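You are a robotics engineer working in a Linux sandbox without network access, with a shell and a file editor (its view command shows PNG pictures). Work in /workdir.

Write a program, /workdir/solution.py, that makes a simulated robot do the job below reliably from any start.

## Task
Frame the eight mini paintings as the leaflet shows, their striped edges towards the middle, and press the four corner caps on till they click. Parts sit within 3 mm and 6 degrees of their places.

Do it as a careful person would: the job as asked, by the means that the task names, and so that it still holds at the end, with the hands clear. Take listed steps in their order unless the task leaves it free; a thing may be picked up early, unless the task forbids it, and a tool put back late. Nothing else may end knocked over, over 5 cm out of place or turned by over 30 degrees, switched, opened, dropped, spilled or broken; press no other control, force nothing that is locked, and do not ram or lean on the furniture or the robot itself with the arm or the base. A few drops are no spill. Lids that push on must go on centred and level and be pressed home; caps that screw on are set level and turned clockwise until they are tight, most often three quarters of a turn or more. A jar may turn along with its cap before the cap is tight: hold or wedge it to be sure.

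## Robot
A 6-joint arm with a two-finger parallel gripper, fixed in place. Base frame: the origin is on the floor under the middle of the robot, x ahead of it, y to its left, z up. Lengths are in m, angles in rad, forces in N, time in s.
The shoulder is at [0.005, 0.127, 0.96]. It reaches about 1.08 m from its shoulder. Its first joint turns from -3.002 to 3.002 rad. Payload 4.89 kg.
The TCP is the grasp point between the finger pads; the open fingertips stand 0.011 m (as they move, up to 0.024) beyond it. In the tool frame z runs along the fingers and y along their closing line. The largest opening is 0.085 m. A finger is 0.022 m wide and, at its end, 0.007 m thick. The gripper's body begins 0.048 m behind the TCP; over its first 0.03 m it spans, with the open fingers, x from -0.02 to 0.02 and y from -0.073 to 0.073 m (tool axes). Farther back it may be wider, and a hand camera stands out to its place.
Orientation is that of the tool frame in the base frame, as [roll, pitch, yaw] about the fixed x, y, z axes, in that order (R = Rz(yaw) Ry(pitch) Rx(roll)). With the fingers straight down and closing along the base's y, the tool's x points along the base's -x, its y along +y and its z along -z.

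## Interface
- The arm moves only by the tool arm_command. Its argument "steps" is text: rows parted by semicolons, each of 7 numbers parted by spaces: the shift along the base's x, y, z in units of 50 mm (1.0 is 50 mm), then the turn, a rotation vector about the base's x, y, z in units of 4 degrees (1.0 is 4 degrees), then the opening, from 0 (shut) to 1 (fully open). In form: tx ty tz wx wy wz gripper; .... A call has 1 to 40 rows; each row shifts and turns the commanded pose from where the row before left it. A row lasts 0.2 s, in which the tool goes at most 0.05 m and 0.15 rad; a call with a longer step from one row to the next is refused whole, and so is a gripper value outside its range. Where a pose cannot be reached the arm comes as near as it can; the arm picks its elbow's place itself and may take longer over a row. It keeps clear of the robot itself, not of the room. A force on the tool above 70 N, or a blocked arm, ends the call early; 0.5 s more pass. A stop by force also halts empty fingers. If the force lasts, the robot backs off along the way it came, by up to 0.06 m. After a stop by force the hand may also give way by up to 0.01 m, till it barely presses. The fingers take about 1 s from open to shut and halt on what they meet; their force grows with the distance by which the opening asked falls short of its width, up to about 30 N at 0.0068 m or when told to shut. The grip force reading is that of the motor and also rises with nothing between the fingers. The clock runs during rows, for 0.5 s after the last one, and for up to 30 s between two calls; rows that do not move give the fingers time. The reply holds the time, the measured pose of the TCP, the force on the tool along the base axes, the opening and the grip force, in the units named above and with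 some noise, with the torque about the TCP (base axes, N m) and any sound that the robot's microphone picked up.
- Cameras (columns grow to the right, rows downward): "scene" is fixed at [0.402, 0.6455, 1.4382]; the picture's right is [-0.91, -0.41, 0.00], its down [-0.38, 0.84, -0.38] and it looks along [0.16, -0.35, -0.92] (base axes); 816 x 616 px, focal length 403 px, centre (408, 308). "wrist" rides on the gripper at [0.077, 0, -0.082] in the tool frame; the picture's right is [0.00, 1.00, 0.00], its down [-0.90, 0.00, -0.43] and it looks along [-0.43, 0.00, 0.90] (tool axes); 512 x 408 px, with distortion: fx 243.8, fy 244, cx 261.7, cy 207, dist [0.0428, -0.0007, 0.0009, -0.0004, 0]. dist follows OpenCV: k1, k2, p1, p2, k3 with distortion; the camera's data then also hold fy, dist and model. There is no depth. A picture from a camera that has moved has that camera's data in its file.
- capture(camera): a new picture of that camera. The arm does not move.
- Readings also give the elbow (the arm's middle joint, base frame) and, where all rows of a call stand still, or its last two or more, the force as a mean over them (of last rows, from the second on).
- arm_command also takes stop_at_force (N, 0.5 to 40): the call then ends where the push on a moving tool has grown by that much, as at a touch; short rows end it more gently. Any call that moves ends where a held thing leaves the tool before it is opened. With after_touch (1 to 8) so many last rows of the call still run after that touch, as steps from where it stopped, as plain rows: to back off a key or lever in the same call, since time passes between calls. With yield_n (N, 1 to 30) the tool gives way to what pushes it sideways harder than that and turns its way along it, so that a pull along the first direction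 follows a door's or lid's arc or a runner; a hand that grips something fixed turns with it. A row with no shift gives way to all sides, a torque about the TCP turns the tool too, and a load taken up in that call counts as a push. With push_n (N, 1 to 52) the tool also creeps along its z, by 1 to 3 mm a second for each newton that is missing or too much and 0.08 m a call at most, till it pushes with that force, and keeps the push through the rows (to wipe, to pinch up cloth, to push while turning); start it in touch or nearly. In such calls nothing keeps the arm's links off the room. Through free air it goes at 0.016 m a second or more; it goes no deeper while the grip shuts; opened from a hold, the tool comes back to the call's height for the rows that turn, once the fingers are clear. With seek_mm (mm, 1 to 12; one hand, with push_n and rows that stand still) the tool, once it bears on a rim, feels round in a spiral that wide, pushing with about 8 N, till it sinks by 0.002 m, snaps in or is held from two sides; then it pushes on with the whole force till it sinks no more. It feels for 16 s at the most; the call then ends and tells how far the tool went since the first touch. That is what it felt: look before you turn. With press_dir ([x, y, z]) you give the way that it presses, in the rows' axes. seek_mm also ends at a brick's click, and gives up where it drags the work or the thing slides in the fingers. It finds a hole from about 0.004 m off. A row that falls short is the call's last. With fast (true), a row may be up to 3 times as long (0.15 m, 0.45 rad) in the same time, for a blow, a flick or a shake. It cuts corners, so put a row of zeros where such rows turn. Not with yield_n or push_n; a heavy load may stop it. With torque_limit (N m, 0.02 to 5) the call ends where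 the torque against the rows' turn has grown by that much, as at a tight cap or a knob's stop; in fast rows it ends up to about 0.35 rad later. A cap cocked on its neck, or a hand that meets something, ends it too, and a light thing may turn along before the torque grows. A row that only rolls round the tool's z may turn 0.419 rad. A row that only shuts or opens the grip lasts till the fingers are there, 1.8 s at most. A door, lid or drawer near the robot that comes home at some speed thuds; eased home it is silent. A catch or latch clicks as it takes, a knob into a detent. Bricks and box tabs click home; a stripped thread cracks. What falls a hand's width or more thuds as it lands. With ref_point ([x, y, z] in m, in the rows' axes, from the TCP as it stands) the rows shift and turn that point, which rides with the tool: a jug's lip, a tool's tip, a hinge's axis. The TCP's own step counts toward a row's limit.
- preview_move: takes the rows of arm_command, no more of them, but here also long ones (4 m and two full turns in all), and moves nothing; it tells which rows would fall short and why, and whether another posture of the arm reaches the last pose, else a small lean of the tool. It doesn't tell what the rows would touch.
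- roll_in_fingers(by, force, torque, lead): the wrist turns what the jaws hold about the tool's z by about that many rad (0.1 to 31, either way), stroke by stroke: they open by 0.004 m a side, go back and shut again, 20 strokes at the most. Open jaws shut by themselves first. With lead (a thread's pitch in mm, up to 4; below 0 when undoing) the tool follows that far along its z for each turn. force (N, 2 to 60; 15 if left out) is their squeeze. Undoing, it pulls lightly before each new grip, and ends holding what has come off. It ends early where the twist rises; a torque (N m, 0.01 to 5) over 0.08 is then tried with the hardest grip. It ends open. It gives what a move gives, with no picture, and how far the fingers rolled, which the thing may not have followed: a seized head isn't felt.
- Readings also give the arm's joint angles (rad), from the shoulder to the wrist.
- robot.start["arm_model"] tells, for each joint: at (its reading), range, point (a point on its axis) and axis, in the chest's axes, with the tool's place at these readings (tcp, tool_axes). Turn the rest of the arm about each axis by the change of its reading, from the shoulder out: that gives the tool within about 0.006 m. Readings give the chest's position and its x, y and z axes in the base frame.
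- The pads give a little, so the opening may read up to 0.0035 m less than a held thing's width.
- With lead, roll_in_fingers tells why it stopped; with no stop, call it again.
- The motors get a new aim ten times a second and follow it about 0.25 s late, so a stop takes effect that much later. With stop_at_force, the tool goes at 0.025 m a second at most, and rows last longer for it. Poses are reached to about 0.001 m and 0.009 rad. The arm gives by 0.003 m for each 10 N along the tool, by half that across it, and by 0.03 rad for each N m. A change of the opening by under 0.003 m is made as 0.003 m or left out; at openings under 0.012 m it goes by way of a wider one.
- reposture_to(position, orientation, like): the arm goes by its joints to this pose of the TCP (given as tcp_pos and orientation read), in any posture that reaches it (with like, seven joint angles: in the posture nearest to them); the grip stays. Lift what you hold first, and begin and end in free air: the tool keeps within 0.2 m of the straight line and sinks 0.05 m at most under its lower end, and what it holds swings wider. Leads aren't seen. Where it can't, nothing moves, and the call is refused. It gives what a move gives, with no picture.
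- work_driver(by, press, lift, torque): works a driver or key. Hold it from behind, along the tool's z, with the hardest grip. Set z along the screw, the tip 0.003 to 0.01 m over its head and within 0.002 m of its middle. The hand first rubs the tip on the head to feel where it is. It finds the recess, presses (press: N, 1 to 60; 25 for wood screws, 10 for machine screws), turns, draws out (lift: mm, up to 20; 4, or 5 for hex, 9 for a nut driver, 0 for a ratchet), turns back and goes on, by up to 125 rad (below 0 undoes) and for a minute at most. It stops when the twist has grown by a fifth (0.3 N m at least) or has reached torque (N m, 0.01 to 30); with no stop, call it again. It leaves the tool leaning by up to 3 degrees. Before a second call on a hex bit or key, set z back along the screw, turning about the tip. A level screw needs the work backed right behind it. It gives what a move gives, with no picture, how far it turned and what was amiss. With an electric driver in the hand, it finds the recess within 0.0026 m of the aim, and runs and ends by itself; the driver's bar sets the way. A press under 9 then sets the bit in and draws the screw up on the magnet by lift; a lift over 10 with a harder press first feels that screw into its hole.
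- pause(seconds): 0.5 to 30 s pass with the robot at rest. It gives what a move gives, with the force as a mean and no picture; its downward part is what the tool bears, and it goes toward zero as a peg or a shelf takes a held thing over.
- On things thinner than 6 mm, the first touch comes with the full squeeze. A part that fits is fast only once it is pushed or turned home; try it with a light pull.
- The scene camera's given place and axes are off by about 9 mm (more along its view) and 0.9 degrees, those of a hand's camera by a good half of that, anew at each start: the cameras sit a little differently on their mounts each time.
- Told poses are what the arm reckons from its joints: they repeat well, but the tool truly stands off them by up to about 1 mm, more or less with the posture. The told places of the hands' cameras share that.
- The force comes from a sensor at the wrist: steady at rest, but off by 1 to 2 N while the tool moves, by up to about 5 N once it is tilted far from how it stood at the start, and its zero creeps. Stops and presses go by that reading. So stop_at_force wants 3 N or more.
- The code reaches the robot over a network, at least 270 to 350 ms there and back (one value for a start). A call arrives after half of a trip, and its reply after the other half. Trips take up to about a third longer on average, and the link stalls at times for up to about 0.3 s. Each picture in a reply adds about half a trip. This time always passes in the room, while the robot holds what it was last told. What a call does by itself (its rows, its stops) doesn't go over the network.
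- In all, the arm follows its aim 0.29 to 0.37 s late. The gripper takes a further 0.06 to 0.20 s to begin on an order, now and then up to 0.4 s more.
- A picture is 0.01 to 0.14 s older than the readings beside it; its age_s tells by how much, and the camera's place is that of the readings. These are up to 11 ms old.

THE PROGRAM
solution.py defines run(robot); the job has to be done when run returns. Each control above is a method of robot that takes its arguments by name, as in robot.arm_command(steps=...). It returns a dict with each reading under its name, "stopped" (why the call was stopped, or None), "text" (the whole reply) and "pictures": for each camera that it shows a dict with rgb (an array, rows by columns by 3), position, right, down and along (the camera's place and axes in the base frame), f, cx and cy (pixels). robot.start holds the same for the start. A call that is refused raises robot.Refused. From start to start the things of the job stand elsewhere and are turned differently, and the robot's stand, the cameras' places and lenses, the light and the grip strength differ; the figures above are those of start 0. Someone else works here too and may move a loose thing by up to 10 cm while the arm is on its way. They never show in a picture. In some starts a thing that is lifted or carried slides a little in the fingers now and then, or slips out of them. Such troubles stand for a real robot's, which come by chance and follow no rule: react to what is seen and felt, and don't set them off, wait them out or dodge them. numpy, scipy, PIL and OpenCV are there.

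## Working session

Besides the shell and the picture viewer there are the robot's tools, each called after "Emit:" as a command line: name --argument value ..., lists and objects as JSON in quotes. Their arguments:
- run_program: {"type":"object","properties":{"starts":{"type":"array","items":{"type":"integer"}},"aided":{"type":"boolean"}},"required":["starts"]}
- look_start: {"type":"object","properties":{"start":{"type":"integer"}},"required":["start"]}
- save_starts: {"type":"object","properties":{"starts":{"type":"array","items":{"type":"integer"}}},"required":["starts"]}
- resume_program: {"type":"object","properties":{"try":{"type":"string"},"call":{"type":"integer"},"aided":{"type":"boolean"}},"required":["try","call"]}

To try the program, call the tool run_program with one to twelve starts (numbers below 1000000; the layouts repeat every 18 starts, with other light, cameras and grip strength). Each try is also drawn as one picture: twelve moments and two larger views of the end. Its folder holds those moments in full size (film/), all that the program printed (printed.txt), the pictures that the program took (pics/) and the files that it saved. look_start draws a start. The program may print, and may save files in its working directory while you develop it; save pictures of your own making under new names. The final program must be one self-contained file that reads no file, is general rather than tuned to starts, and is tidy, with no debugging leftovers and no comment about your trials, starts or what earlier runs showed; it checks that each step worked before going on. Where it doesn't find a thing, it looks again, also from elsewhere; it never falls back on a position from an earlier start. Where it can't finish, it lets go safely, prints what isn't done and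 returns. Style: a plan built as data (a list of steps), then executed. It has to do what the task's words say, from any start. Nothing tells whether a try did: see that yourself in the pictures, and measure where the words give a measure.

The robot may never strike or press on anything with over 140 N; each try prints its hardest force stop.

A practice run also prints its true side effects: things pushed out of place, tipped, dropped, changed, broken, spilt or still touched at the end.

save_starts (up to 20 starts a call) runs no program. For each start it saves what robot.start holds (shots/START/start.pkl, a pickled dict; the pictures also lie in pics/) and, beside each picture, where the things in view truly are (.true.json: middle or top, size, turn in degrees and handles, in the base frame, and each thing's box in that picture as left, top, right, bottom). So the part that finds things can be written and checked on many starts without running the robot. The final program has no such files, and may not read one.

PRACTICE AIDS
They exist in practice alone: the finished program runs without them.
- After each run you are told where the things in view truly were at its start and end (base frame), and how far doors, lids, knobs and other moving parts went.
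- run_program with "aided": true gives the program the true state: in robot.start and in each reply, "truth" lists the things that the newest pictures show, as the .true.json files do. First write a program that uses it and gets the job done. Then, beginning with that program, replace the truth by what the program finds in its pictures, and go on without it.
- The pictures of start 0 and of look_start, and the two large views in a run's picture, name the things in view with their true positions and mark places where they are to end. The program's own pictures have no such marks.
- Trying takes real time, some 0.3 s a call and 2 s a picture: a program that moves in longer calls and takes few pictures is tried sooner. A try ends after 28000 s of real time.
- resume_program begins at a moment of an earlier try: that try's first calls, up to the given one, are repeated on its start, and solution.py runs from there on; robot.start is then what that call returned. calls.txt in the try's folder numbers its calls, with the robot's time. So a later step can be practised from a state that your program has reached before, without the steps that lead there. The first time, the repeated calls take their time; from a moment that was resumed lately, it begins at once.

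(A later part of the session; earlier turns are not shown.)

```bash
cd /workdir && ls -la . src dev tmp | head -120 && wc -l src/*.py && cat src/10_geometry.py src/20_hand.py
```

```text
.:
total 116
drwxr-xr-x 11 agent agent  4096 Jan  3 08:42 .
drwxr-xr-x 22 root  root   4096 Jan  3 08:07 ..
drwxr-xr-x  2 agent agent  4096 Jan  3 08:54 __pycache__
drwxr-xr-x  2 agent agent  4096 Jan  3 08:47 data
drwxr-xr-x  2 agent agent  4096 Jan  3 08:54 dev
drwxr-xr-x  2 agent agent  4096 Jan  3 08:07 pics
drwxr-xr-x 32 agent agent  4096 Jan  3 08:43 runs
drwxr-xr-x 20 agent agent  4096 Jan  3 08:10 shots
-rw-r--r--  1 agent agent 70400 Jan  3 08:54 solution.py
drwxr-xr-x  2 agent agent  4096 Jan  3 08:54 src
drwxr-xr-x  3 agent agent  4096 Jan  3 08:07 start0
drwxr-xr-x  2 agent agent  4096 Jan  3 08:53 tmp

dev:
total 72
drwxr-xr-x  2 agent agent 4096 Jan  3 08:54 .
drwxr-xr-x 11 agent agent 4096 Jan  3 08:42 ..
-rw-r--r--  1 agent agent 2554 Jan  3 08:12 base.py
-rwxr-xr-x  1 agent agent   92 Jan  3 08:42 build.sh
-rw-r--r--  1 agent agent  534 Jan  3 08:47 cal.py
-rw-r--r--  1 agent agent  894 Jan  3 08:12 e1.py
-rw-r--r--  1 agent agent 1495 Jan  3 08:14 e2.py
-rw-r--r--  1 agent agent 2108 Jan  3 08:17 e3.py
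-rw-r--r--  1 agent agent  412 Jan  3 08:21 e3b.py
-rw-r--r--  1 agent agent 2661 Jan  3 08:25 fitgeo.py
-rw-r--r--  1 agent agent 3017 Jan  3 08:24 g0.py
-rw-r--r--  1 agent agent 1925 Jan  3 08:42 g2.py
-rw-r--r--  1 agent agent 1784 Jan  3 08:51 lib.py
-rw-r--r--  1 agent agent  590 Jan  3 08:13 mont.py
-rw-r--r--  1 agent agent 4065 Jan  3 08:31 old_board.py
-rw-r--r--  1 agent agent  100 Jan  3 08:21 quiet.py
-rw-r--r--  1 agent agent 4509 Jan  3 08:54 trace.py

src:
total 92
drwxr-xr-x  2 agent agent  4096 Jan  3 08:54 .
drwxr-xr-x 11 agent agent  4096 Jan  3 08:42 ..
-rw-r--r--  1 agent agent  2239 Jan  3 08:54 10_geometry.py
-rw-r--r--  1 agent agent  3673 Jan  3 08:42 20_hand.py
-rw-r--r--  1 agent agent 11332 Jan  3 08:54 30_view.py
-rw-r--r--  1 agent agent  3048 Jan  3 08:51 35_map.py
-rw-r--r--  1 agent agent 11246 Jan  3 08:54 45_parts.py
-rw-r--r--  1 agent agent  5877 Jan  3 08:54 47_board.py
-rw-r--r--  1 agent agent  3434 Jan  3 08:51 50_arm.py
-rw-r--r--  1 agent agent  5364 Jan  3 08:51 55_ground.py
-rw-r--r--  1 agent agent  5546 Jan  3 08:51 60_grasps.py
-rw-r--r--  1 agent agent 13303 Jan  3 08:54 70_job.py
-rw-r--r--  1 agent agent   829 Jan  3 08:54 80_plan.py

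tmp:
total 15292
drwxr-xr-x  2 agent agent    4096 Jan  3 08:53 .
drwxr-xr-x 11 agent agent    4096 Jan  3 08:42 ..
-rw-r--r--  1 agent agent  119854 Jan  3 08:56 a.png
-rw-r--r--  1 agent agent     175 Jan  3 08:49 a.txt
-rw-r--r--  1 agent agent   29436 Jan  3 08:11 all.txt
-rw-r--r--  1 agent agent  288666 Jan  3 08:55 b.png
-rw-r--r--  1 agent agent     428 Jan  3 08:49 b.txt
-rw-r--r--  1 agent agent 1960973 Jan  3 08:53 c.png
-rw-r--r--  1 agent agent 2982367 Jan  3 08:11 m0.png
-rw-r--r--  1 agent agent 2827166 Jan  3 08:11 m1.png
-rw-r--r--  1 agent agent 2903886 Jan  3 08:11 m2.png
-rw-r--r--  1 agent agent 2997379 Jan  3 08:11 m3.png
-rw-r--r--  1 agent agent 1497009 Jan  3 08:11 m4.png
-rw-r--r--  1 agent agent    1184 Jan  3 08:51 t.py
-rw-r--r--  1 agent agent     924 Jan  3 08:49 t2.py
-rw-r--r--  1 agent agent     705 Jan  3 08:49 t3.py
-rw-r--r--  1 agent agent    1874 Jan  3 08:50 t4.py
   85 src/10_geometry.py
   83 src/20_hand.py
  266 src/30_view.py
   58 src/35_map.py
  215 src/45_parts.py
  110 src/47_board.py
   69 src/50_arm.py
   93 src/55_ground.py
  127 src/60_grasps.py
  278 src/70_job.py
   25 src/80_plan.py
 1409 total
"""Frames eight mini paintings: paintings on the pads, rails on the pegs, caps pressed on.

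Poses are 4 x 4 matrices in the base frame. Lengths are in metres, angles in degrees.
"""
from dataclasses import dataclass, field
from functools import cached_property
from itertools import product

import cv2
import numpy as np
from numpy.linalg import inv, norm
from scipy.spatial.transform import Rotation

MM = 0.001
UP = np.array([0.0, 0.0, 1.0])


class Trouble(Exception):
    """A step did not work out; the message says why."""


class Missing(Exception):
    """A thing was not found, even after looking again from elsewhere."""


# ---------------------------------------------------------------- geometry

def pose(axes=np.eye(3), place=(0, 0, 0)):
    matrix = np.eye(4)
    matrix[:3, :3], matrix[:3, 3] = axes, place
    return matrix


def shift(x=0.0, y=0.0, z=0.0):
    return pose(place=(x, y, z))


def nudge(step):
    """The pose for a shift and a rotation vector (rad), six numbers in all."""
    return pose(cv2.Rodrigues(np.array(step[3:6], float))[0], step[:3])


def as_step(matrix):
    return np.r_[matrix[:3, 3], Rotation.from_matrix(matrix[:3, :3]).as_rotvec()]


def turn(axis, degrees):
    step = np.zeros(6)
    step[3 + "xyz".index(axis)] = np.radians(degrees)
    return nudge(step)


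def apply(matrix, points):
    return np.asarray(points) @ matrix[:3, :3].T + matrix[:3, 3]


def unit(vector):
    return vector / np.maximum(norm(vector, axis=-1, keepdims=True), 1e-12)


def heading(vector):
    return np.degrees(np.arctan2(vector[1], vector[0]))


def angle_between(a, b):
    return np.degrees(np.arccos(np.clip(unit(a) @ unit(b), -1, 1)))


def wrap(degrees, period=360):
    return (degrees + period / 2) % period - period / 2


def level(place, yaw):
    return shift(*place) @ turn("z", yaw)


def box(xs, ys, zs):
    """Corners of a box whose limits are given in millimetres."""
    return np.array(list(product(xs, ys, zs)), float) * MM


def rings(profile, count=16):
    """Corners of a round body from (radius, height) pairs in millimetres."""
    angles = np.arange(count) * 2 * np.pi / count
    return np.array([(r * np.cos(a), r * np.sin(a), z) for r, z in profile for a in angles]) * MM


# ---------------------------------------------------------------- the robot's shape and reach

WIDEST = 0.085
DOWN = turn("y", 180)
FIRST_AXIS = np.array([0.06, 0.0, 0.96])
HAND_LENGTH, WRIST_LENGTH, WRIST_OFFSET = 0.242, 0.100, 0.134
SHORTEST_STRETCH, LONGEST_STRETCH, WIDEST_ROLL = 0.17, 0.806, 170


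def tip_depth(opening):
    """How far the fingertips stand beyond the TCP."""
    return np.interp(opening, np.linspace(0, WIDEST, 6), [24.0, 24.2, 23.2, 20.6, 16.9, 10.8]) * MM


def hand_outline(opening):
    """Convex solids, in the tool frame, that cover what the wrist camera sees of the hand."""
    half, tip = opening / 2 / MM, tip_depth(opening) / MM
    knuckle = box((-17, 17), (half + 3, half + 24), (tip - 64, tip - 50))
    finger = [box((-11, 11), (half, half + 7.5), (tip - 38, tip)),
              np.vstack([box((-8, 8), (half + 4, half + 14), (tip - 5,)),
                         box((-13, 13), (half + 1, half + 21), (tip - 52, tip - 40))]),
              np.vstack([knuckle, box((-18, 18), (14, 66), (-90, -72))])]
    return finger + [s * [1, -1, 1] for s in finger] + [box((-30, 32), (-38, 38), (-85, -64))]


def finger_probes(opening):
    """Points on the ends of the fingers, in the tool frame."""
    half, tip = opening / 2 / MM, tip_depth(opening) / MM
    finger = np.vstack([box((-11, 0, 11), (half + 1, half + 7), (tip,)),
                        box((-8, 0, 8), (half + 14,), (tip - 6,))])
    return np.vstack([finger, finger * [1, -1, 1]])


BODY_PROBES = np.vstack([box((-20, 20), (-66, -40, 40, 66), (-72,)),
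                         box((60, 96), (-22, 0, 22), (-73, -100)),
                         rings([(45, -95), (50, -140), (55, -190), (60, -242)], 8)])


def wrist_axes(place, along):
    """The axes of the fourth and fifth joint for a tool at this place that points this way."""
    outer = place - HAND_LENGTH * along - FIRST_AXIS
    bearing = np.arctan2(outer[1], outer[0]) - np.arcsin(min(WRIST_OFFSET / np.hypot(*outer[:2]), 1))
    sin, cos = np.sin(bearing), np.cos(bearing)
    fifth = np.array([-along[2] * cos, -along[2] * sin, along[0] * cos + along[1] * sin])
    return np.array([-sin, cos, 0.0]), fifth / norm(fifth)


def roll_of(tool):
    """The angle of the last joint."""
    fifth = wrist_axes(tool[:3, 3], tool[:3, 2])[1]
    return np.degrees(np.arctan2(fifth @ tool[:3, 1], -fifth @ tool[:3, 0]))


def tool_at(place, along, roll):
    fifth = wrist_axes(place, along)[1]
    return pose(np.column_stack([-fifth, np.cross(fifth, along), along]), place) @ turn("z", roll)


def wrist_joints(tool):
    """The middles of the wrist's joints, from the hand towards the elbow."""
    fourth, fifth = wrist_axes(tool[:3, 3], tool[:3, 2])
    return tool[:3, 3] - np.cumsum([HAND_LENGTH * tool[:3, 2], WRIST_LENGTH * fifth, WRIST_OFFSET * fourth], 0)


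def reachable(tool):
    stretch = norm(wrist_joints(tool)[2] - FIRST_AXIS)
    return SHORTEST_STRETCH < stretch < LONGEST_STRETCH and abs(roll_of(tool)) < WIDEST_ROLL


def body_probes(tool):
    """Points on the gripper's body, the camera and the underside of the wrist."""
    return np.vstack([apply(tool, BODY_PROBES), wrist_joints(tool) - 0.08 * UP])


def between(start, end, share):
    """A pose on a way on which the last joint turns evenly and the arm is never overstretched."""
    place, along, roll = (a + share * (b - a) for a, b in zip(*((t[:3, 3], t[:3, 2], roll_of(t)) for t in (start, end))))
    tool = tool_at(place, unit(along), roll)
    arm = wrist_joints(tool)[2] - FIRST_AXIS
    excess = norm(arm) - np.clip(norm(arm), SHORTEST_STRETCH, LONGEST_STRETCH + 0.004)
    return shift(*-excess * unit(arm * [1, 1, 0])) @ tool
```

```bash
cd /workdir && cat src/30_view.py src/35_map.py
```

```text
# ---------------------------------------------------------------- pictures

# Hue from, hue to, saturation from, saturation to; after balancing on the black board.
COLOURS = {
    "blue": (212, 240, 0.3, 1), "teal": (165, 195, 0.25, 1), "green": (90, 130, 0.25, 1),
    "yellow": (46, 68, 0.45, 1), "purple": (258, 290, 0.2, 1), "pink": (295, 343, 0.09, 1),
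    "red": (347, 369, 0.35, 1), "orange": (24, 40, 0.5, 1), "navy": (205, 250, 0.16, 1),
    "rail": (12, 30, 0.2, 0.6), "copper": (10, 29, 0.45, 1), "wood": (30, 48, 0.22, 0.5),
    "grey": (0, 360, 0, 0.17),
}
PAINTS = ("blue", "teal", "green", "yellow", "purple", "pink", "red", "orange")
PART_COLOURS = PAINTS + ("navy", "rail", "copper")


@dataclass
class Eye:
    """What is known of a camera beyond its own data."""
    fix: np.ndarray = field(default_factory=lambda: np.eye(4))
    mount: np.ndarray = None
    zoom: float = 1.0
    balance: np.ndarray = field(default_factory=lambda: np.ones(3, np.float32))


@dataclass
class Gaze:
    """How to look at a place: from how far, and at what angles from the tool's z the camera has it."""
    distance: float
    ahead: float = 12
    aside: float = 0
    yaw: float = 0
    bank: float = 0


def sample(image, pixels, mode=cv2.INTER_LINEAR):
    grid = np.clip(pixels, -9, 9999).astype(np.float32).reshape(-1, pixels.shape[-2], 2)
    values = cv2.remap(image, grid, None, mode, borderMode=cv2.BORDER_REPLICATE)
    return values.reshape(pixels.shape[:-1] + image.shape[2:])


class View:
    """One picture with its camera."""

    def __init__(self, picture, eye, opening=None):
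        axes = np.column_stack([picture["right"], picture["down"], picture["along"]])
        self.told = pose(Rotation.from_matrix(axes).as_matrix(), picture["position"])
        self.eye, self.opening, self.masks = eye, opening, {}
        self.rgb = cv2.GaussianBlur(np.asarray(picture["rgb"], np.float32), (0, 0), 0.7)
        self.shape = self.rgb.shape[:2]
        self.focal = np.array([picture["f"], picture.get("fy", picture["f"])])
        self.centre = np.array([picture["cx"], picture["cy"]]) - 0.5
        self.lens = np.array(picture.get("dist", np.zeros(5)), float)

    @property
    def camera(self):
        return self.told @ self.eye.fix

    @property
    def tool(self):
        return self.told @ inv(self.eye.mount)

    def distort(self, flat):
        k1, k2, p1, p2, k3 = self.lens
        x, y = flat[..., 0], flat[..., 1]
        r = np.minimum(x * x + y * y, 6.0)
        gain = 1 + r * (k1 + r * (k2 + r * k3))
        return np.stack([x * gain + 2 * p1 * x * y + p2 * (r + 2 * x * x),
                         y * gain + 2 * p2 * x * y + p1 * (r + 2 * y * y)], -1)

    def flatten(self, points):
        camera = self.camera
        local = (np.asarray(points) - camera[:3, 3]) @ camera[:3, :3]
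        return local[..., :2] / np.maximum(local[..., 2:], 0.01)

    def project(self, points):
        return self.distort(self.flatten(points)) * self.focal * self.eye.zoom + self.centre

    def rays(self, pixels):
        goal = (np.asarray(pixels, float) - self.centre) / (self.focal * self.eye.zoom)
        flat = goal.copy()
        for _ in range(8):
            flat += goal - self.distort(flat)
        return np.concatenate([flat, np.ones_like(flat[..., :1])], -1) @ self.camera[:3, :3].T

    def ground(self, pixels, height):
        """Where the pixels' rays meet a level plane."""
        rays, origin = self.rays(pixels), self.camera[:3, 3]
        return origin + rays * (height - origin[2]) / np.minimum(rays[..., 2:], -0.05)

    def cover(self, solids, grow=0):
        """Mask of the pixels that these convex solids cover."""
        mask = np.zeros(self.shape, np.uint8)
        for corners in solids:
            pixels = np.round(np.clip(self.project(corners), -4000, 4000) * 16).astype(np.int32)
            cv2.fillConvexPoly(mask, cv2.convexHull(pixels), 1, shift=4)
        if grow:
            kernel = np.ones((2 * abs(grow) + 1,) * 2, np.uint8)
            mask = (cv2.dilate if grow > 0 else cv2.erode)(mask, kernel)
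        return mask

    def open_area(self, margin):
        """Mask of the pixels that the hand does not hide."""
        mask = np.zeros(self.shape, np.uint8)
        mask[5:-3, 3:-3] = 1
        if self.opening is not None:
            tool = self.tool
            mask[self.cover([apply(tool, s) for s in hand_outline(self.opening)], margin) > 0] = 0
        return mask

    @cached_property
    def clear(self):
        return self.open_area(2)

    @cached_property
    def hsv(self):
        balanced = np.minimum(self.rgb * self.eye.balance, 252 * self.eye.balance.min())
        return cv2.cvtColor(balanced / 255, cv2.COLOR_RGB2HSV)

    @cached_property
    def redness(self):
        return self.rgb @ (self.eye.balance * np.float32([1, -1.15, 0]))

    def shows(self, *colours):
        """An image that is 1 where the picture has one of these colours and 0 elsewhere."""
        if colours not in self.masks:
            hue, saturation = self.hsv[..., 0], self.hsv[..., 1]
            mask = np.zeros(self.shape, bool)
            for first, last, palest, richest in (COLOURS[name] for name in colours):
                mask |= ((hue - first) % 360 <= last - first) & (saturation >= palest) & (saturation <= richest)
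            self.masks[colours] = cv2.GaussianBlur((mask * self.clear).astype(np.float32), (0, 0), 0.8)
        return self.masks[colours]

    def read(self, image, points):
        return sample(image, self.project(points))

    def sees(self, points):
        return sample(self.clear, self.project(points), cv2.INTER_NEAREST) > 0


# ---------------------------------------------------------------- fitting outlines

@dataclass
class Edges:
    """Points on a model's edges, their normals in a picture and where the picture has them."""
    view: View
    points: np.ndarray
    normals: np.ndarray
    found: np.ndarray = None
    sought: int = 0

    def only(self, keep):
        return Edges(self.view, self.points[keep], self.normals[keep])

    def misses(self, at):
        return ((self.view.project(apply(at, self.points)) - self.found) * self.normals).sum(1)


def along_lines(view, at, starts, ends, spacing):
    """Edge points on model lines; the normals point to the left of each line in the picture."""
    a, b = view.project(apply(at, starts)), view.project(apply(at, ends))
    lengths = np.minimum(norm(b - a, axis=1), 800) + 1e-9
    total = np.cumsum(lengths)
    marks = np.arange(min(spacing, total[-1]) / 2, total[-1], spacing)
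    line = np.searchsorted(total, marks)
    ways = (ends - starts)[line]
    points = ends[line] - ways * ((total[line] - marks) / lengths[line])[:, None]
    tangents = unit(view.project(apply(at, points + ways * 1e-3)) - view.project(apply(at, points)))
    return Edges(view, points, tangents[:, ::-1] * [1, -1])


def outline(view, at, solids, spacing=3.0):
    """Edge points on the outline of convex solids that together make one thing."""
    hulls = []
    for corners in solids:
        pixels = (view.flatten(apply(at, corners)) * view.focal).astype(np.float32)
        order = cv2.convexHull(pixels, returnPoints=False)[:, 0]
        hulls.append((corners[order], pixels[order]))
    pieces = []
    for corners, own in hulls:
        edges = along_lines(view, at, corners, np.roll(corners, -1, 0), spacing)
        beside = view.flatten(apply(at, edges.points)) * view.focal + edges.normals / 2
        keep = np.ones(len(beside), bool)
        for _, other in hulls:
            if other is not own:
                side = (np.roll(other, -1, 0) - other)[:, ::-1] * [1, -1]
                keep &= (((beside[:, None] - other) * side).sum(2) > 0).any(1)
        pieces.append(edges.only(keep))
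    return joined(pieces)


def box_edges(view, at, corners, spacing=3.0):
    """Edge points on every edge of a box that faces the camera."""
    eye = apply(inv(at), view.camera[:3, 3])
    facing = (eye - corners) * (corners - corners.mean(0)) > 0
    pairs = np.array([(k, k + bit) for axis, bit in enumerate((4, 2, 1)) for k in range(8)
                      if not k & bit and np.delete(facing[k], axis).any()])
    return along_lines(view, at, corners[pairs[:, 0]], corners[pairs[:, 1]], spacing)


def joined(pieces):
    return Edges(pieces[0].view, np.vstack([e.points for e in pieces]),
                 np.vstack([e.normals for e in pieces]))


def within(edges, at, mask):
    if not len(edges.points):
        return edges
    return edges.only(sample(mask, edges.view.project(apply(at, edges.points)), cv2.INTER_NEAREST) > 0)


def search(edges, at, image, reach, least):
    """Finds each edge along its normal: a fall in a grey image, any change in a colour one."""
    if not len(edges.points):
        return Edges(edges.view, edges.points, edges.normals, np.zeros((0, 2)))
    pixels = edges.view.project(apply(at, edges.points))
    offsets = np.arange(-reach - 1, reach + 1.01, 0.5)
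    lines = pixels[:, None] + offsets[:, None] * edges.normals[:, None]
    aside = edges.normals[:, None, ::-1] * [1, -1]
    profile = sum(sample(image, lines + k * aside, cv2.INTER_CUBIC) for k in (-1, 0, 1)) / 3
    fall = profile[:, :-2] - profile[:, 2:]
    fall = norm(fall, axis=2) if fall.ndim == 3 else fall
    before, here, after = fall[:, :-2], fall[:, 1:-1], fall[:, 2:]
    offsets = offsets[2:-2]
    merit = here * ((here >= before) & (here >= after) & (here > least))
    best = np.argmax(merit * np.exp(-0.5 * (offsets / reach) ** 2), 1)
    pick = np.arange(len(best)), best
    bend = np.minimum(before[pick] - 2 * here[pick] + after[pick], -1e-9)
    offset = offsets[best] + 0.25 * (before[pick] - after[pick]) / bend
    found, keep = pixels + offset[:, None] * edges.normals, merit[pick] > 0
    return Edges(edges.view, edges.points[keep], edges.normals[keep], found[keep], len(keep))


def agreement(seen, at):
    """About the share of the edge points sought that the pictures have within a pixel."""
    return sum(np.exp(-0.5 * edges.misses(at) ** 2).sum() for edges in seen) / max(sum(e.sought for e in seen), 12)


def minimise(misses, start, spread, scale, rounds=3):
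    """Robust Gauss-Newton steps; spread is how far each unknown may lie from zero."""
    x, spread = np.array(start, float), np.array(spread, float)
    free = np.flatnonzero(spread)
    for _ in range(rounds):
        base = misses(x)
        slopes = np.column_stack([(misses(x + 1e-5 * np.eye(len(x))[k]) - base) / 1e-5 for k in free])
        step = np.zeros(len(free))
        for _ in range(4):
            weighted = slopes.T / (1 + ((base + slopes @ step) / scale) ** 2)
            step = -np.linalg.solve(weighted @ slopes + np.diag(spread[free] ** -2.0),
                                    weighted @ base + x[free] / spread[free] ** 2)
        x[free] += step
    return x


def fit(find_edges, guess, spread, reaches):
    """Moves a pose till the edges that find_edges(pose, reach) gives lie on the model."""
    x = np.zeros(6)
    for reach in reaches:
        seen = find_edges(guess @ nudge(x), reach)

        def misses(step):
            at = guess @ nudge(step)
            return np.concatenate([edges.misses(at) for edges in seen])

        x = minimise(misses, x, spread, 0.1 + reach / 4, 2)
    return guess @ nudge(x)


# ---------------------------------------------------------------- the table from above

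class Map:
    """Pictures laid onto a level grid round a place; its rows run along x."""

    def __init__(self, views, middle, half, cell=0.002):
        self.views, self.cell = views, cell
        xs, ys = (m + np.arange(-h, h + cell / 2, cell) for m, h in zip(middle, half))
        self.points = np.stack(np.meshgrid(xs, ys, [middle[2]], indexing="ij"), -1)[:, :, 0]
        self.pixels = [view.project(self.points) for view in views]
        self.weights = [sample(view.clear, pixels, cv2.INTER_NEAREST)
                        * unit(self.points - view.camera[:3, 3])[..., 2] ** 4
                        for view, pixels in zip(views, self.pixels)]

    def blend(self, image_of):
        total = sum(sample(image_of(view), pixels) * weight
                    for view, pixels, weight in zip(self.views, self.pixels, self.weights))
        return (total / (sum(self.weights) + 1e-30)).astype(np.float32)

    def shows(self, *colours, without=(), instead=0.0):
        """The share of the pictures that have these colours; some solids are painted over."""
        return self.blend(lambda view: np.where(view.cover(without, 2), np.float32(instead), view.shows(*colours)))

    def stencil(self, half, yaw=0):
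        """The x and y, in millimetres, of a square of cells in a frame that is turned by yaw."""
        span = np.arange(-int(half / self.cell), int(half / self.cell) + 1) * self.cell / MM
        local = np.stack(np.meshgrid(span, span, indexing="ij"), -1) @ turn("z", yaw)[:2, :2]
        return local[..., 0], local[..., 1]

    def cells(self, points):
        return ((points[..., :2] - self.points[0, 0, :2]) / self.cell)[..., ::-1]

    def read(self, layer, points):
        return sample(layer, self.cells(points))

    def peaks(self, scores, yaws, least, apart):
        """Poses where the score, given for each yaw, is higher than all round; the best first."""
        best, found = np.max(scores, 0), []
        while best.max() > least and len(found) < 8:
            cell = np.unravel_index(best.argmax(), best.shape)
            found.append(level(self.points[cell], yaws[np.argmax([score[cell] for score in scores])]))
            best[(abs(apply(inv(found[-1]), self.points))[..., :2] < apart).all(2)] = -np.inf
        return found


def mean_over(layer, inside, around, penalty):
    """For each cell, the layer's mean over one stencil less a multiple of that over another."""
    kernel = inside / inside.sum() - penalty * around / around.sum()
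    return cv2.filter2D(layer, -1, kernel.astype(np.float32), borderType=cv2.BORDER_CONSTANT)


def crossing(origins, rays):
    """The point nearest to several rays, and how far the worst of them passes by it."""
    across = [np.eye(3) - np.outer(ray, ray) for ray in unit(np.array(rays))]
    point = np.linalg.lstsq(sum(across), sum(a @ o for a, o in zip(across, origins)), rcond=None)[0]
    return point, max(norm(a @ (point - o)) for a, o in zip(across, origins))
```

```bash
cd /workdir && cat src/45_parts.py
```

```text
# ---------------------------------------------------------------- the loose parts
# A part's frame lies in its middle, with z up as it sits in the finished picture frame.

LEVEL = [0.005] * 3 + [0, 0, 0.1]
LOOSE = [0.005] * 3 + [0.1] * 3


@dataclass
class Fit:
    """A pose and the share of the model's edges that the pictures bear out."""
    at: np.ndarray
    share: float


def best_fit(fits, favourite=None, bonus=0.04):
    best = max(fits, key=lambda f: f.share)
    return favourite if favourite and favourite.share + bonus > best.share else best


class Kind:
    """What the parts of one kind look like and how they are handled."""
    name: str
    size: np.ndarray
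    solids: list            # convex pieces of the part
    colours: tuple
    turns: tuple            # turns about its z that leave it the same
    offsets: dict           # how far from its middle it may be gripped, with the cost of each
    bite: float             # how far below its top the fingertips go
    entry: float            # how far above its seat it meets the pad or the pegs
    tipping = "y", 75       # the tool axis and the angle by which it is tipped onto another face

    def placed(self, at):
        return [apply(at, solid) for solid in self.solids]

    def probes(self):
        x, y, z = self.size / 2 / MM
        return box(np.linspace(-x, x, int(x / 12) + 2), np.linspace(-y, y, int(y / 12) + 2), (-z, z))

    def facing(self, at):
        """The tool's yaw for close-up pictures."""
        return heading(at[:3, 3] - FIRST_AXIS)

    def fitted(self, views, guess, spread, reaches, hidden=()):
        masks = [view.clear * (1 - view.cover(hidden, 1)) for view in views]

        def edges(at, reach):
            return [e for view, mask in zip(views, masks) for e in self.edges(view, at, reach, mask)]

        at = fit(edges, guess, spread, reaches)
        return Fit(at, agreement(edges(at, 2), at))

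    def levelled(self, views, rough):
        """The rough pose moved to the height at which the pictures agree best on the part's colour."""
        def accord(at):
            area = Map(views, at[:3, 3], [min(self.size[0], 0.04) + 0.012] * 2)
            share = area.shows(*self.colours)
            return (share ** 2).sum() / (share.sum() + 1) - 0.5 * abs(at[2, 3] - rough[2, 3])

        sight = rough[:3, 3] - np.mean([view.camera[:3, 3] for view in views], 0)
        return max((shift(*sight / sight[2] * rise * MM) @ rough for rise in range(-12, 46, 3)), key=accord)


class Painting(Kind):
    """Its stripes run along the edge at -x."""
    size = np.array([51, 51, 16]) * MM
    solids = [box((-25.4, 25.4), (-25.4, 25.4), (-8, 8))]
    turns, offsets, bite, entry = (0,), {0: 0, -0.012: 3, 0.012: 3}, 0.0085, 0.0105
    gazes = Gaze(0.19, ahead=2, aside=-22), Gaze(0.19, ahead=8, aside=20), Gaze(0.19, ahead=27, aside=-8)

    def __init__(self, colour):
        self.colours, self.name = (colour,), f"{colour} painting"

    def spot(self, area, without):
        radius = np.hypot(*area.stencil(0.056))
        paint = area.shows(*self.colours, without=without)
        return area.peaks([mean_over(paint, np.maximum(27 - radius, 0), abs(radius - 48) < 7, 1.0)], [0], 0.25, 0.05)

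    def stripe_match(self, view, poses):
        """From 0 to 2.5: how well the picture has the colour field, white line and navy band at each pose."""
        def read(image, xs):
            points = box(xs, np.linspace(-23, 23, 9), (8,))
            return view.read(image, points @ poses[:, :3, :3].transpose(0, 2, 1) + poses[:, None, :3, 3])

        pale = view.rgb.min(2)
        copper, white, navy = (read(pale, [x]) for x in (-10, -14, -20))
        line = np.clip((white - np.maximum(copper, navy)) / (white + 10), -0.1, 0.25).mean(1) * 4
        paint = read(view.shows(*self.colours), np.linspace(-4, 23, 6)).mean(1)
        return line + paint + read(view.shows("navy", "grey"), (-19, -23)).mean(1) / 2

    def edges(self, view, at, reach, mask):
        return [search(within(box_edges(view, at, self.solids[0]), at, mask), at, view.rgb, reach, 5)]

    def guesses(self, views, rough):
        """Level poses to start from: face up if the stripes show, else face down or on edge."""
        shifts = np.array([shift(x * MM, y * MM, -0.005) for x in range(-19, 6, 2) for y in range(-12, 13, 3)])
        poses = np.vstack([level(rough[:3, 3], yaw) @ shifts for yaw in range(0, 360, 6)])
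        match = np.array([self.stripe_match(view, poses) for view in views])
        clearest, best = np.unravel_index(match.argmax(), match.shape)
        if match.max() < 1.7:
            return [level(rough[:3, 3] - 0.006 * UP, yaw) @ turn("y", 180) for yaw in range(0, 90, 18)] + \
                   [level(rough[:3, 3], yaw) @ turn("y", 90) for yaw in range(0, 180, 15)]
        sight = unit((poses[best] - views[clearest].camera)[:3, 3])
        poses = np.array([shift(*sight * depth * MM) @ poses[best] @ shift(y=y * MM)
                          for depth in range(-16, 17, 2) for y in range(-4, 5)])
        best = poses[sum(self.stripe_match(view, poses) for view in views).argmax()]
        return [shift(z=z) @ best for z in (0, -0.004, 0.004)]

    def colour_at(self, views, at):
        """The paint at a pose, judged by its richest pixels, since glare pales and shifts it."""
        def amount(colour):
            return sum((view.shows(colour) * view.hsv[..., 1] ** 3)[view.cover([painted], -1) > 0].sum() for view in views)

        painted = apply(at, box((-6, 25), (-25, 25), (-8, 8)))
        return max(PAINTS + ("wood", "rail"), key=amount)

    def measure(self, views, rough):
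        flat = best_fit(self.fitted(views, guess, [*LEVEL[:3], *0.1 * abs(guess[2, :3]).round()], (6, 4, 3, 2, 2))
                        for guess in self.guesses(views, rough))
        found = flat if flat.share > 0.88 else best_fit(
            [self.fitted(views, flat.at @ turn("z", way) @ turn("x", 13) @ turn("z", -way), LOOSE, (4, 3, 2, 2))
             for way in range(0, 360, 45)], flat)
        poses = np.array([found.at @ turn("x", a) @ turn("z", b) for a in (0, 180) for b in range(0, 360, 90)])
        facing = np.array([poses[:, :3, 2] @ unit((view.camera - found.at)[:3, 3]) for view in views])
        match = (np.array([self.stripe_match(view, poses) for view in views]) * (facing > 0.15)).max(0)
        at = poses[match.argmax() if match.max() > 1.6 else facing.max(0).argmin()]
        return Fit(at, found.share * (self.colour_at(views, at) in self.colours))


class Rail(Kind):
    """It runs along x and ends in two tongues of half its height, each with a hole."""
    colours, turns, bite, tipping = ("rail",), (0, 180), 0.012, ("x", 58)

    def __init__(self, name, length, tongue, offsets):
        self.name, self.size, self.tongue, self.offsets = name, np.array([length, 20, 20]) * MM, tongue, offsets
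        self.end, self.entry = length / 2, (18 - tongue[0]) * MM
        self.solids = [box((-self.end, self.end), (-10, 10), tongue),
                       box((20.5 - self.end, self.end - 20.5), (-10, 10), (-tongue[1], -tongue[0]))]
        distance = 0.15 + length * MM / 4
        self.gazes = Gaze(distance, ahead=-6), Gaze(distance, ahead=13), Gaze(distance + 0.01, ahead=30)

    def facing(self, at):
        outward = super().facing(at)
        return outward + wrap(heading(at[:3, 0]) + 90 - outward, 180)

    def spot(self, area, without):
        brown, yaws, scores = area.shows("rail", without=without), range(-90, 90, 3), []
        for yaw in yaws:
            x, y = map(abs, area.stencil(self.end * MM + 0.03, yaw))
            inside = np.clip(self.end + 2 - x, 0, 4) * np.clip(14 - y, 0, 8)
            around = (x < self.end) * (abs(y - 23) < 4) + 6 * (abs(x - self.end - 9) < 6) * (y < 10)
            scores.append(mean_over(brown, inside, around, 1.0))
        return area.peaks(scores, yaws, 0.4, (self.size[0] - 0.02, 0.018))

    def edges(self, view, at, reach, mask):
        rim = within(outline(view, at, self.solids, 2.0), at, mask)
        ends = abs(rim.points[:, 0]) > (self.end - 28) * MM
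        found = [search(rim.only(ends | (np.arange(len(ends)) % 6 == 0)), at, view.rgb, reach, 4)]
        eye = apply(inv(at), view.camera[:3, 3])
        for side, (face, radius, outward) in product((1, -1), zip(self.tongue, (4.8, 3.3), (-1, 1))):
            hole = rings([(radius, face)]) + (side * (self.end - 10) * MM, 0, 0)
            if outward * unit(eye - hole[0])[2] > 0.3:
                ring = within(outline(view, at, [hole], 1.0), at, mask)
                found.append(search(ring, at, -view.rgb[..., 0], reach, 3))
        return found

    def measure(self, views, rough):
        flat = best_fit(self.fitted(views, rough @ shift(x), LEVEL, (7, 4, 3, 2, 2)) for x in (0, -0.008, 0.008))
        if flat.share > 0.88:
            return flat
        return best_fit([self.fitted(views, flat.at @ turn("x", roll), LOOSE, (8, 5, 3, 2, 2))
                         for roll in range(0, 360, 30)], flat)


class Cap(Kind):
    """A copper cylinder with a shallow dome on top and a hole below."""
    name, colours, turns = "corner cap", ("copper",), range(0, 360, 15)
    size = np.array([17, 17, 15]) * MM
    solids = [rings([(8.45, -7.5), (8.45, 5.6), (7.4, 6.7), (4, 7.5)], 24)]
    offsets, bite, entry = {0: 0, -0.005: 4, 0.005: 4}, 0.011, 0.008
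    gazes = Gaze(0.17, ahead=0, aside=-22), Gaze(0.17, ahead=8, aside=24), Gaze(0.18, ahead=30, aside=-4)

    def spot(self, area, without):
        radius = np.hypot(*area.stencil(0.026))
        copper = area.shows("copper", without=without)
        return area.peaks([mean_over(copper, np.clip(11 - radius, 0, 4), abs(radius - 19) < 4, 2.5)], [0], 0.2, 0.014)

    def edges(self, view, at, reach, mask):
        return [search(within(outline(view, at, self.solids, 1.5), at, mask), at, view.redness, reach, 4)]

    def hole_contrast(self, views, at):
        """How much darker than its rim the middle of the lower end is, where a picture has that end."""
        contrasts = []
        for view in views:
            if at[:3, 2] @ unit((at - view.camera)[:3, 3]) > 0.35:
                hole, rim = (np.median(view.read(view.rgb, apply(at, rings([(r, -7.5)])))[:, 0]) for r in (1.6, 6.3))
                contrasts.append(1 - hole / (rim + 1))
        return np.median(contrasts) - 0.2 if contrasts else 0.0

    def measure(self, views, rough):
        fits = [self.fitted(views, rough, [0.005] * 3 + [0] * 3, (6, 4, 3, 2))]
        fits += [self.fitted(views, fits[0].at @ turn("z", yaw) @ turn("y", 90), [0.005] * 3 + [0.3, 0, 0], (4, 3, 2, 2))
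                 for yaw in range(0, 180, 30)]
        found = best_fit(fits)
        if found.share < 0.8:
            found = best_fit([self.fitted(views, f.at, [0.005] * 3 + [0.5, 0.5, 0], (3, 3, 2, 2)) for f in fits],
                             found, 0.1)
        ends = [self.fitted(views, found.at @ turn("x", a), [0.005] * 3 + [0] * 3, (2, 2)) for a in (0, 180)]
        return max(ends, key=lambda f: f.share + self.hole_contrast(views, f.at))


LONG_RAIL = Rail("long rail", 320, (-10, 0), {-0.063: 0, -0.08: 6, 0: 25})
SHORT_RAIL = Rail("short rail", 188, (0, 10), {0: 0, -0.025: 3, -0.05: 8, 0.04: 25})
CAP = Cap()
```

```bash
cd /workdir && cat src/47_board.py src/50_arm.py
```

```text
# ---------------------------------------------------------------- the backing board
# Its frame lies in the middle of its underside, x away from the robot and y to the left.

MAT_HEIGHT, MAT_THICKNESS = 0.75, 0.009
BOARD_TOP, RAIL_TOP, PEG_TOP = 0.018, 0.038, 0.046
PITCH, PEG_X, PEG_Y = 0.066, 0.084, 0.150
PAD_PLACES = [(row * PITCH, column * PITCH, 0) for row in (0.5, -0.5) for column in (1.5, 0.5, -0.5, -1.5)]
PEG_PLACES = [(a * PEG_X, b * PEG_Y, 0) for a in (1, -1) for b in (1, -1)]
PLATE = box((-94, 94), (-160, 160), (0, 18))
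PADS = [np.vstack([box((-15, 15), (-15, 15), (18, 24)), box((-12.7, 12.7), (-12.7, 12.7), (28.2,))]) + place
        for place in PAD_PLACES]


def peg(place, foot):
    return rings([(3, foot / MM), (3, 44.5), (2.3, 46)]) + place


def spot_board(view, height):
    """The board's rough pose from its eight bright squares on black, or None."""
    area = Map([view], (0.62, 0.25, height + 0.028), (0.5, 0.8), cell=0.005)
    bright = area.blend(lambda v: np.minimum(v.rgb.max(2) + np.ptp(v.rgb, axis=2), 220))
    yaws, scores = range(-90, 90, 3), []
    for yaw in yaws:
        local = np.stack(area.stencil(0.16, yaw), -1) * MM
        from_pad = abs(local[:, :, None] - np.array(PAD_PLACES)[:, :2]).max(3).min(2)
        pads, gaps = from_pad < 0.014, (from_pad > 0.028) & (abs(local) < (0.072, 0.138)).all(2)
        mean, square = (mean_over(layer, pads | gaps, gaps, 0) for layer in (bright, bright ** 2))
        scores.append(mean_over(bright, pads, gaps, 1) / np.sqrt(np.maximum(square - mean ** 2, 100)) / 2)
    return next((shift(z=-0.028) @ at for at in area.peaks(scores, yaws, 0.68, 0.3)), None)


class Board:
    """The board and the parts that have been put on it."""

    def __init__(self, at):
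        self.at, self.steps = at, []

    def parts(self, but=None):
        return [solid for step in self.steps if step is not but for solid in step.kind.placed(self.at @ step.seat)]

    def lookalikes(self, kind):
        """The fitted parts that could be taken for a loose one of this kind."""
        return self.parts() if kind is CAP else [s for step in self.steps if step.kind.colours == kind.colours
                                                 for s in step.kind.placed(self.at @ step.seat)]

    def holds(self, kind, at):
        return any(step.kind is kind and norm((self.at @ step.seat - at)[:3, 3]) < 0.008 for step in self.steps)

    def top_at(self, place):
        """The height up to which parts cover a place on the board."""
        solids = [apply(inv(self.at), solid) for solid in self.parts()]
        return max([BOARD_TOP] + [s[:, 2].max() for s in solids if (s.min(0) < place)[:2].all()
                                  and (s.max(0) > place)[:2].all()])

    def solids(self):
        return [apply(self.at, s) for s in [PLATE, *PADS, *(peg(p, BOARD_TOP) for p in PEG_PLACES)]] + self.parts()

    def surroundings(self, views, height=0.0):
        return Map(views, self.at[:3, 3] + (0.08, 0, height), (0.3, 0.6))

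    def edge_finder(self, view, hidden=(), margin=4):
        """A function that finds the edges of the bare pads, the pegs and the rim for a pose of the board."""
        free = view.open_area(margin) * (1 - view.cover(hidden, margin))
        bare = free * (1 - view.cover(self.parts(), 2))
        pads = [pad for pad, place in zip(PADS, PAD_PLACES) if self.top_at(place) == BOARD_TOP]
        pegs = [peg(place, self.top_at(place)) for place in PEG_PLACES if self.top_at(place) < PEG_TOP]
        rails = [apply(s.seat, solid) for s in self.steps if isinstance(s.kind, Rail) for solid in s.kind.solids]
        red = view.rgb[..., 0].copy()

        def edges(at, reach):
            found = [search(within(outline(view, at, [pad]), at, bare), at, red, reach, 5) for pad in pads]
            found += [search(within(outline(view, at, [p], 1.0), at, free), at, red, min(reach, 5), 5) for p in pegs]
            rim = outline(view, at, [PLATE * [0.997, 0.998, 1]] + rails, 8.0)
            return found + [search(within(rim, at, free), at, -red, reach, 4)]

        return edges

    def fitted(self, views, guess, hidden=(), reaches=(6, 3, 2, 2)):
        finders = [self.edge_finder(view, hidden) for view in views]

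        def edges(at, reach):
            return [found for finder in finders for found in finder(at, reach)]

        at = fit(edges, guess, [0.003, 0.003, 0, 0, 0, 0.02], reaches)
        return Fit(at, agreement(edges(at, 2), at))

    def calibrate(self, views):
        """Finds the wrist camera's true seat together with the board's pose; tells whether that worked."""
        eye, guess, seen = views[0].eye, self.at, []
        for view in views:
            finder, rough = self.edge_finder(view, margin=25), spot_board(view, guess[2, 3])
            if rough is None or norm(as_step(inv(guess) @ rough) * [1, 1, 1, 0, 0, 0.2]) > 0.05:
                rough = guess
            seen += finder(fit(finder, rough, [0.02] * 3 + [0.03] * 3, (10, 8, 5, 3)), 2)

        def misses(x):
            eye.fix, eye.zoom, self.at = nudge(x[:6]), 1 + x[12], guess @ nudge(x[6:12])
            return np.concatenate([edges.misses(self.at) for edges in seen])

        spread = [0.02] * 3 + [0.03] * 3 + [0.1] * 3 + [0, 0, 0.2, 0.001]
        best = minimise(misses, minimise(misses, np.zeros(13), spread, 20.0), spread, 0.5)
        return np.sum(abs(misses(best)) < 1.0) > 0.6 * sum(edges.sought for edges in seen)

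    def balance_colours(self, views):
        """Sets the camera's white balance so that the bare board is neutral."""
        spots = apply(self.at, [(x, y, BOARD_TOP) for x in (-0.072, 0.072) for y in np.arange(-0.1, 0.1, 0.002)])
        black = np.vstack([view.read(view.rgb, spots)[view.sees(spots)] for view in views])
        views[0].eye.balance = np.median(black.mean(1, keepdims=True) / (black + 1e-3), 0).astype(np.float32)


# ---------------------------------------------------------------- moving the arm

class Arm:
    """Commands the robot and keeps its latest readings."""

    def __init__(self, robot):
        self.robot, self.eye = robot, Eye()
        self.note(robot.start)
        self.opening = min(self.width, WIDEST)
        self.eye.mount = inv(self.tool) @ View(robot.start["pictures"]["wrist"], self.eye).told

    def note(self, reply):
        self.reply, self.width = reply, reply["gripper_width"]
        self.tool = pose(Rotation.from_euler("xyz", reply["orientation"]).as_matrix(), reply["tcp_pos"])
        self.force = np.array(reply.get("mean force", reply["contact_force"]))

    def run(self, poses, rests=0, **options):
        """Goes through the poses, one row each; tells whether the move was stopped on the way."""
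        poses = list(poses) or [self.tool]
        poses += poses[-1:] * rests
        for first in range(0, len(poses), 40):
            chain, rows = [self.tool] + poses[first:first + 40], []
            for a, b in zip(chain, chain[1:]):
                spin = Rotation.from_matrix(b[:3, :3] @ a[:3, :3].T).as_rotvec()
                row = *(b[:3, 3] - a[:3, 3]) / 0.05, *np.degrees(spin) / 4, self.opening / WIDEST
                rows.append(" ".join(f"{value:.5f}" for value in row))
            self.note(self.robot.arm_command(steps=";".join(rows), **options))
            if self.reply["stopped"]:
                return True
        return False

    def line(self, goal, stride=0.04, start=None):
        """Poses on the straight way to a goal."""
        start = self.tool if start is None else start
        way = goal[:3, 3] - start[:3, 3]
        spin = as_step(inv(start) @ goal) * [0, 0, 0, 1, 1, 1]
        count = int(max(norm(way) / stride, norm(spin) / 0.14)) + 1
        return [shift(*way * k / count) @ start @ nudge(spin * k / count) for k in range(1, count + 1)]

    def move(self, *goals, stride=0.04, **options):
        starts = (self.tool,) + goals
        return self.run([p for start, goal in zip(starts, goals) for p in self.line(goal, stride, start)], **options)

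    def settle(self, goal):
        """Goes to a nearby pose exactly. The arm ignores tiny steps, so it comes from a little above."""
        for _ in range(3):
            miss = as_step(inv(goal) @ self.tool)
            if norm(miss[:3]) < 0.25 * MM and norm(miss[3:]) < 0.0013:
                return
            self.move(shift(z=0.004) @ goal, goal, rests=1)

    def grip(self, opening):
        self.opening = float(np.clip(opening, 0, WIDEST))
        self.run([], rests=2)

    def look(self):
        return View(self.robot.capture(camera="wrist")["pictures"]["wrist"], self.eye, self.width)

    def viewpoints(self, target, gaze, yaw):
        """Tool poses within reach for a gaze at a target, the nearest and most upright first."""
        outward = heading(target - FIRST_AXIS)
        sight = unit(np.array([-np.tan(np.radians(gaze.ahead)), np.tan(np.radians(gaze.aside)), 1]))
        for further, lean in product((0, 0.015, 0.03, 0.06, 0.1, 0.16), (0, 6, -6, 12, -12, 18, 24, 30, 36, 42, 50)):
            axes = turn("z", outward) @ turn("y", -lean) @ turn("x", gaze.bank) @ turn("z", yaw + gaze.yaw - outward)
            tool = shift(*target) @ axes @ DOWN @ shift(*-self.eye.mount[:3, 3] - (gaze.distance + further) * sight)
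            if reachable(tool):
                yield tool
```

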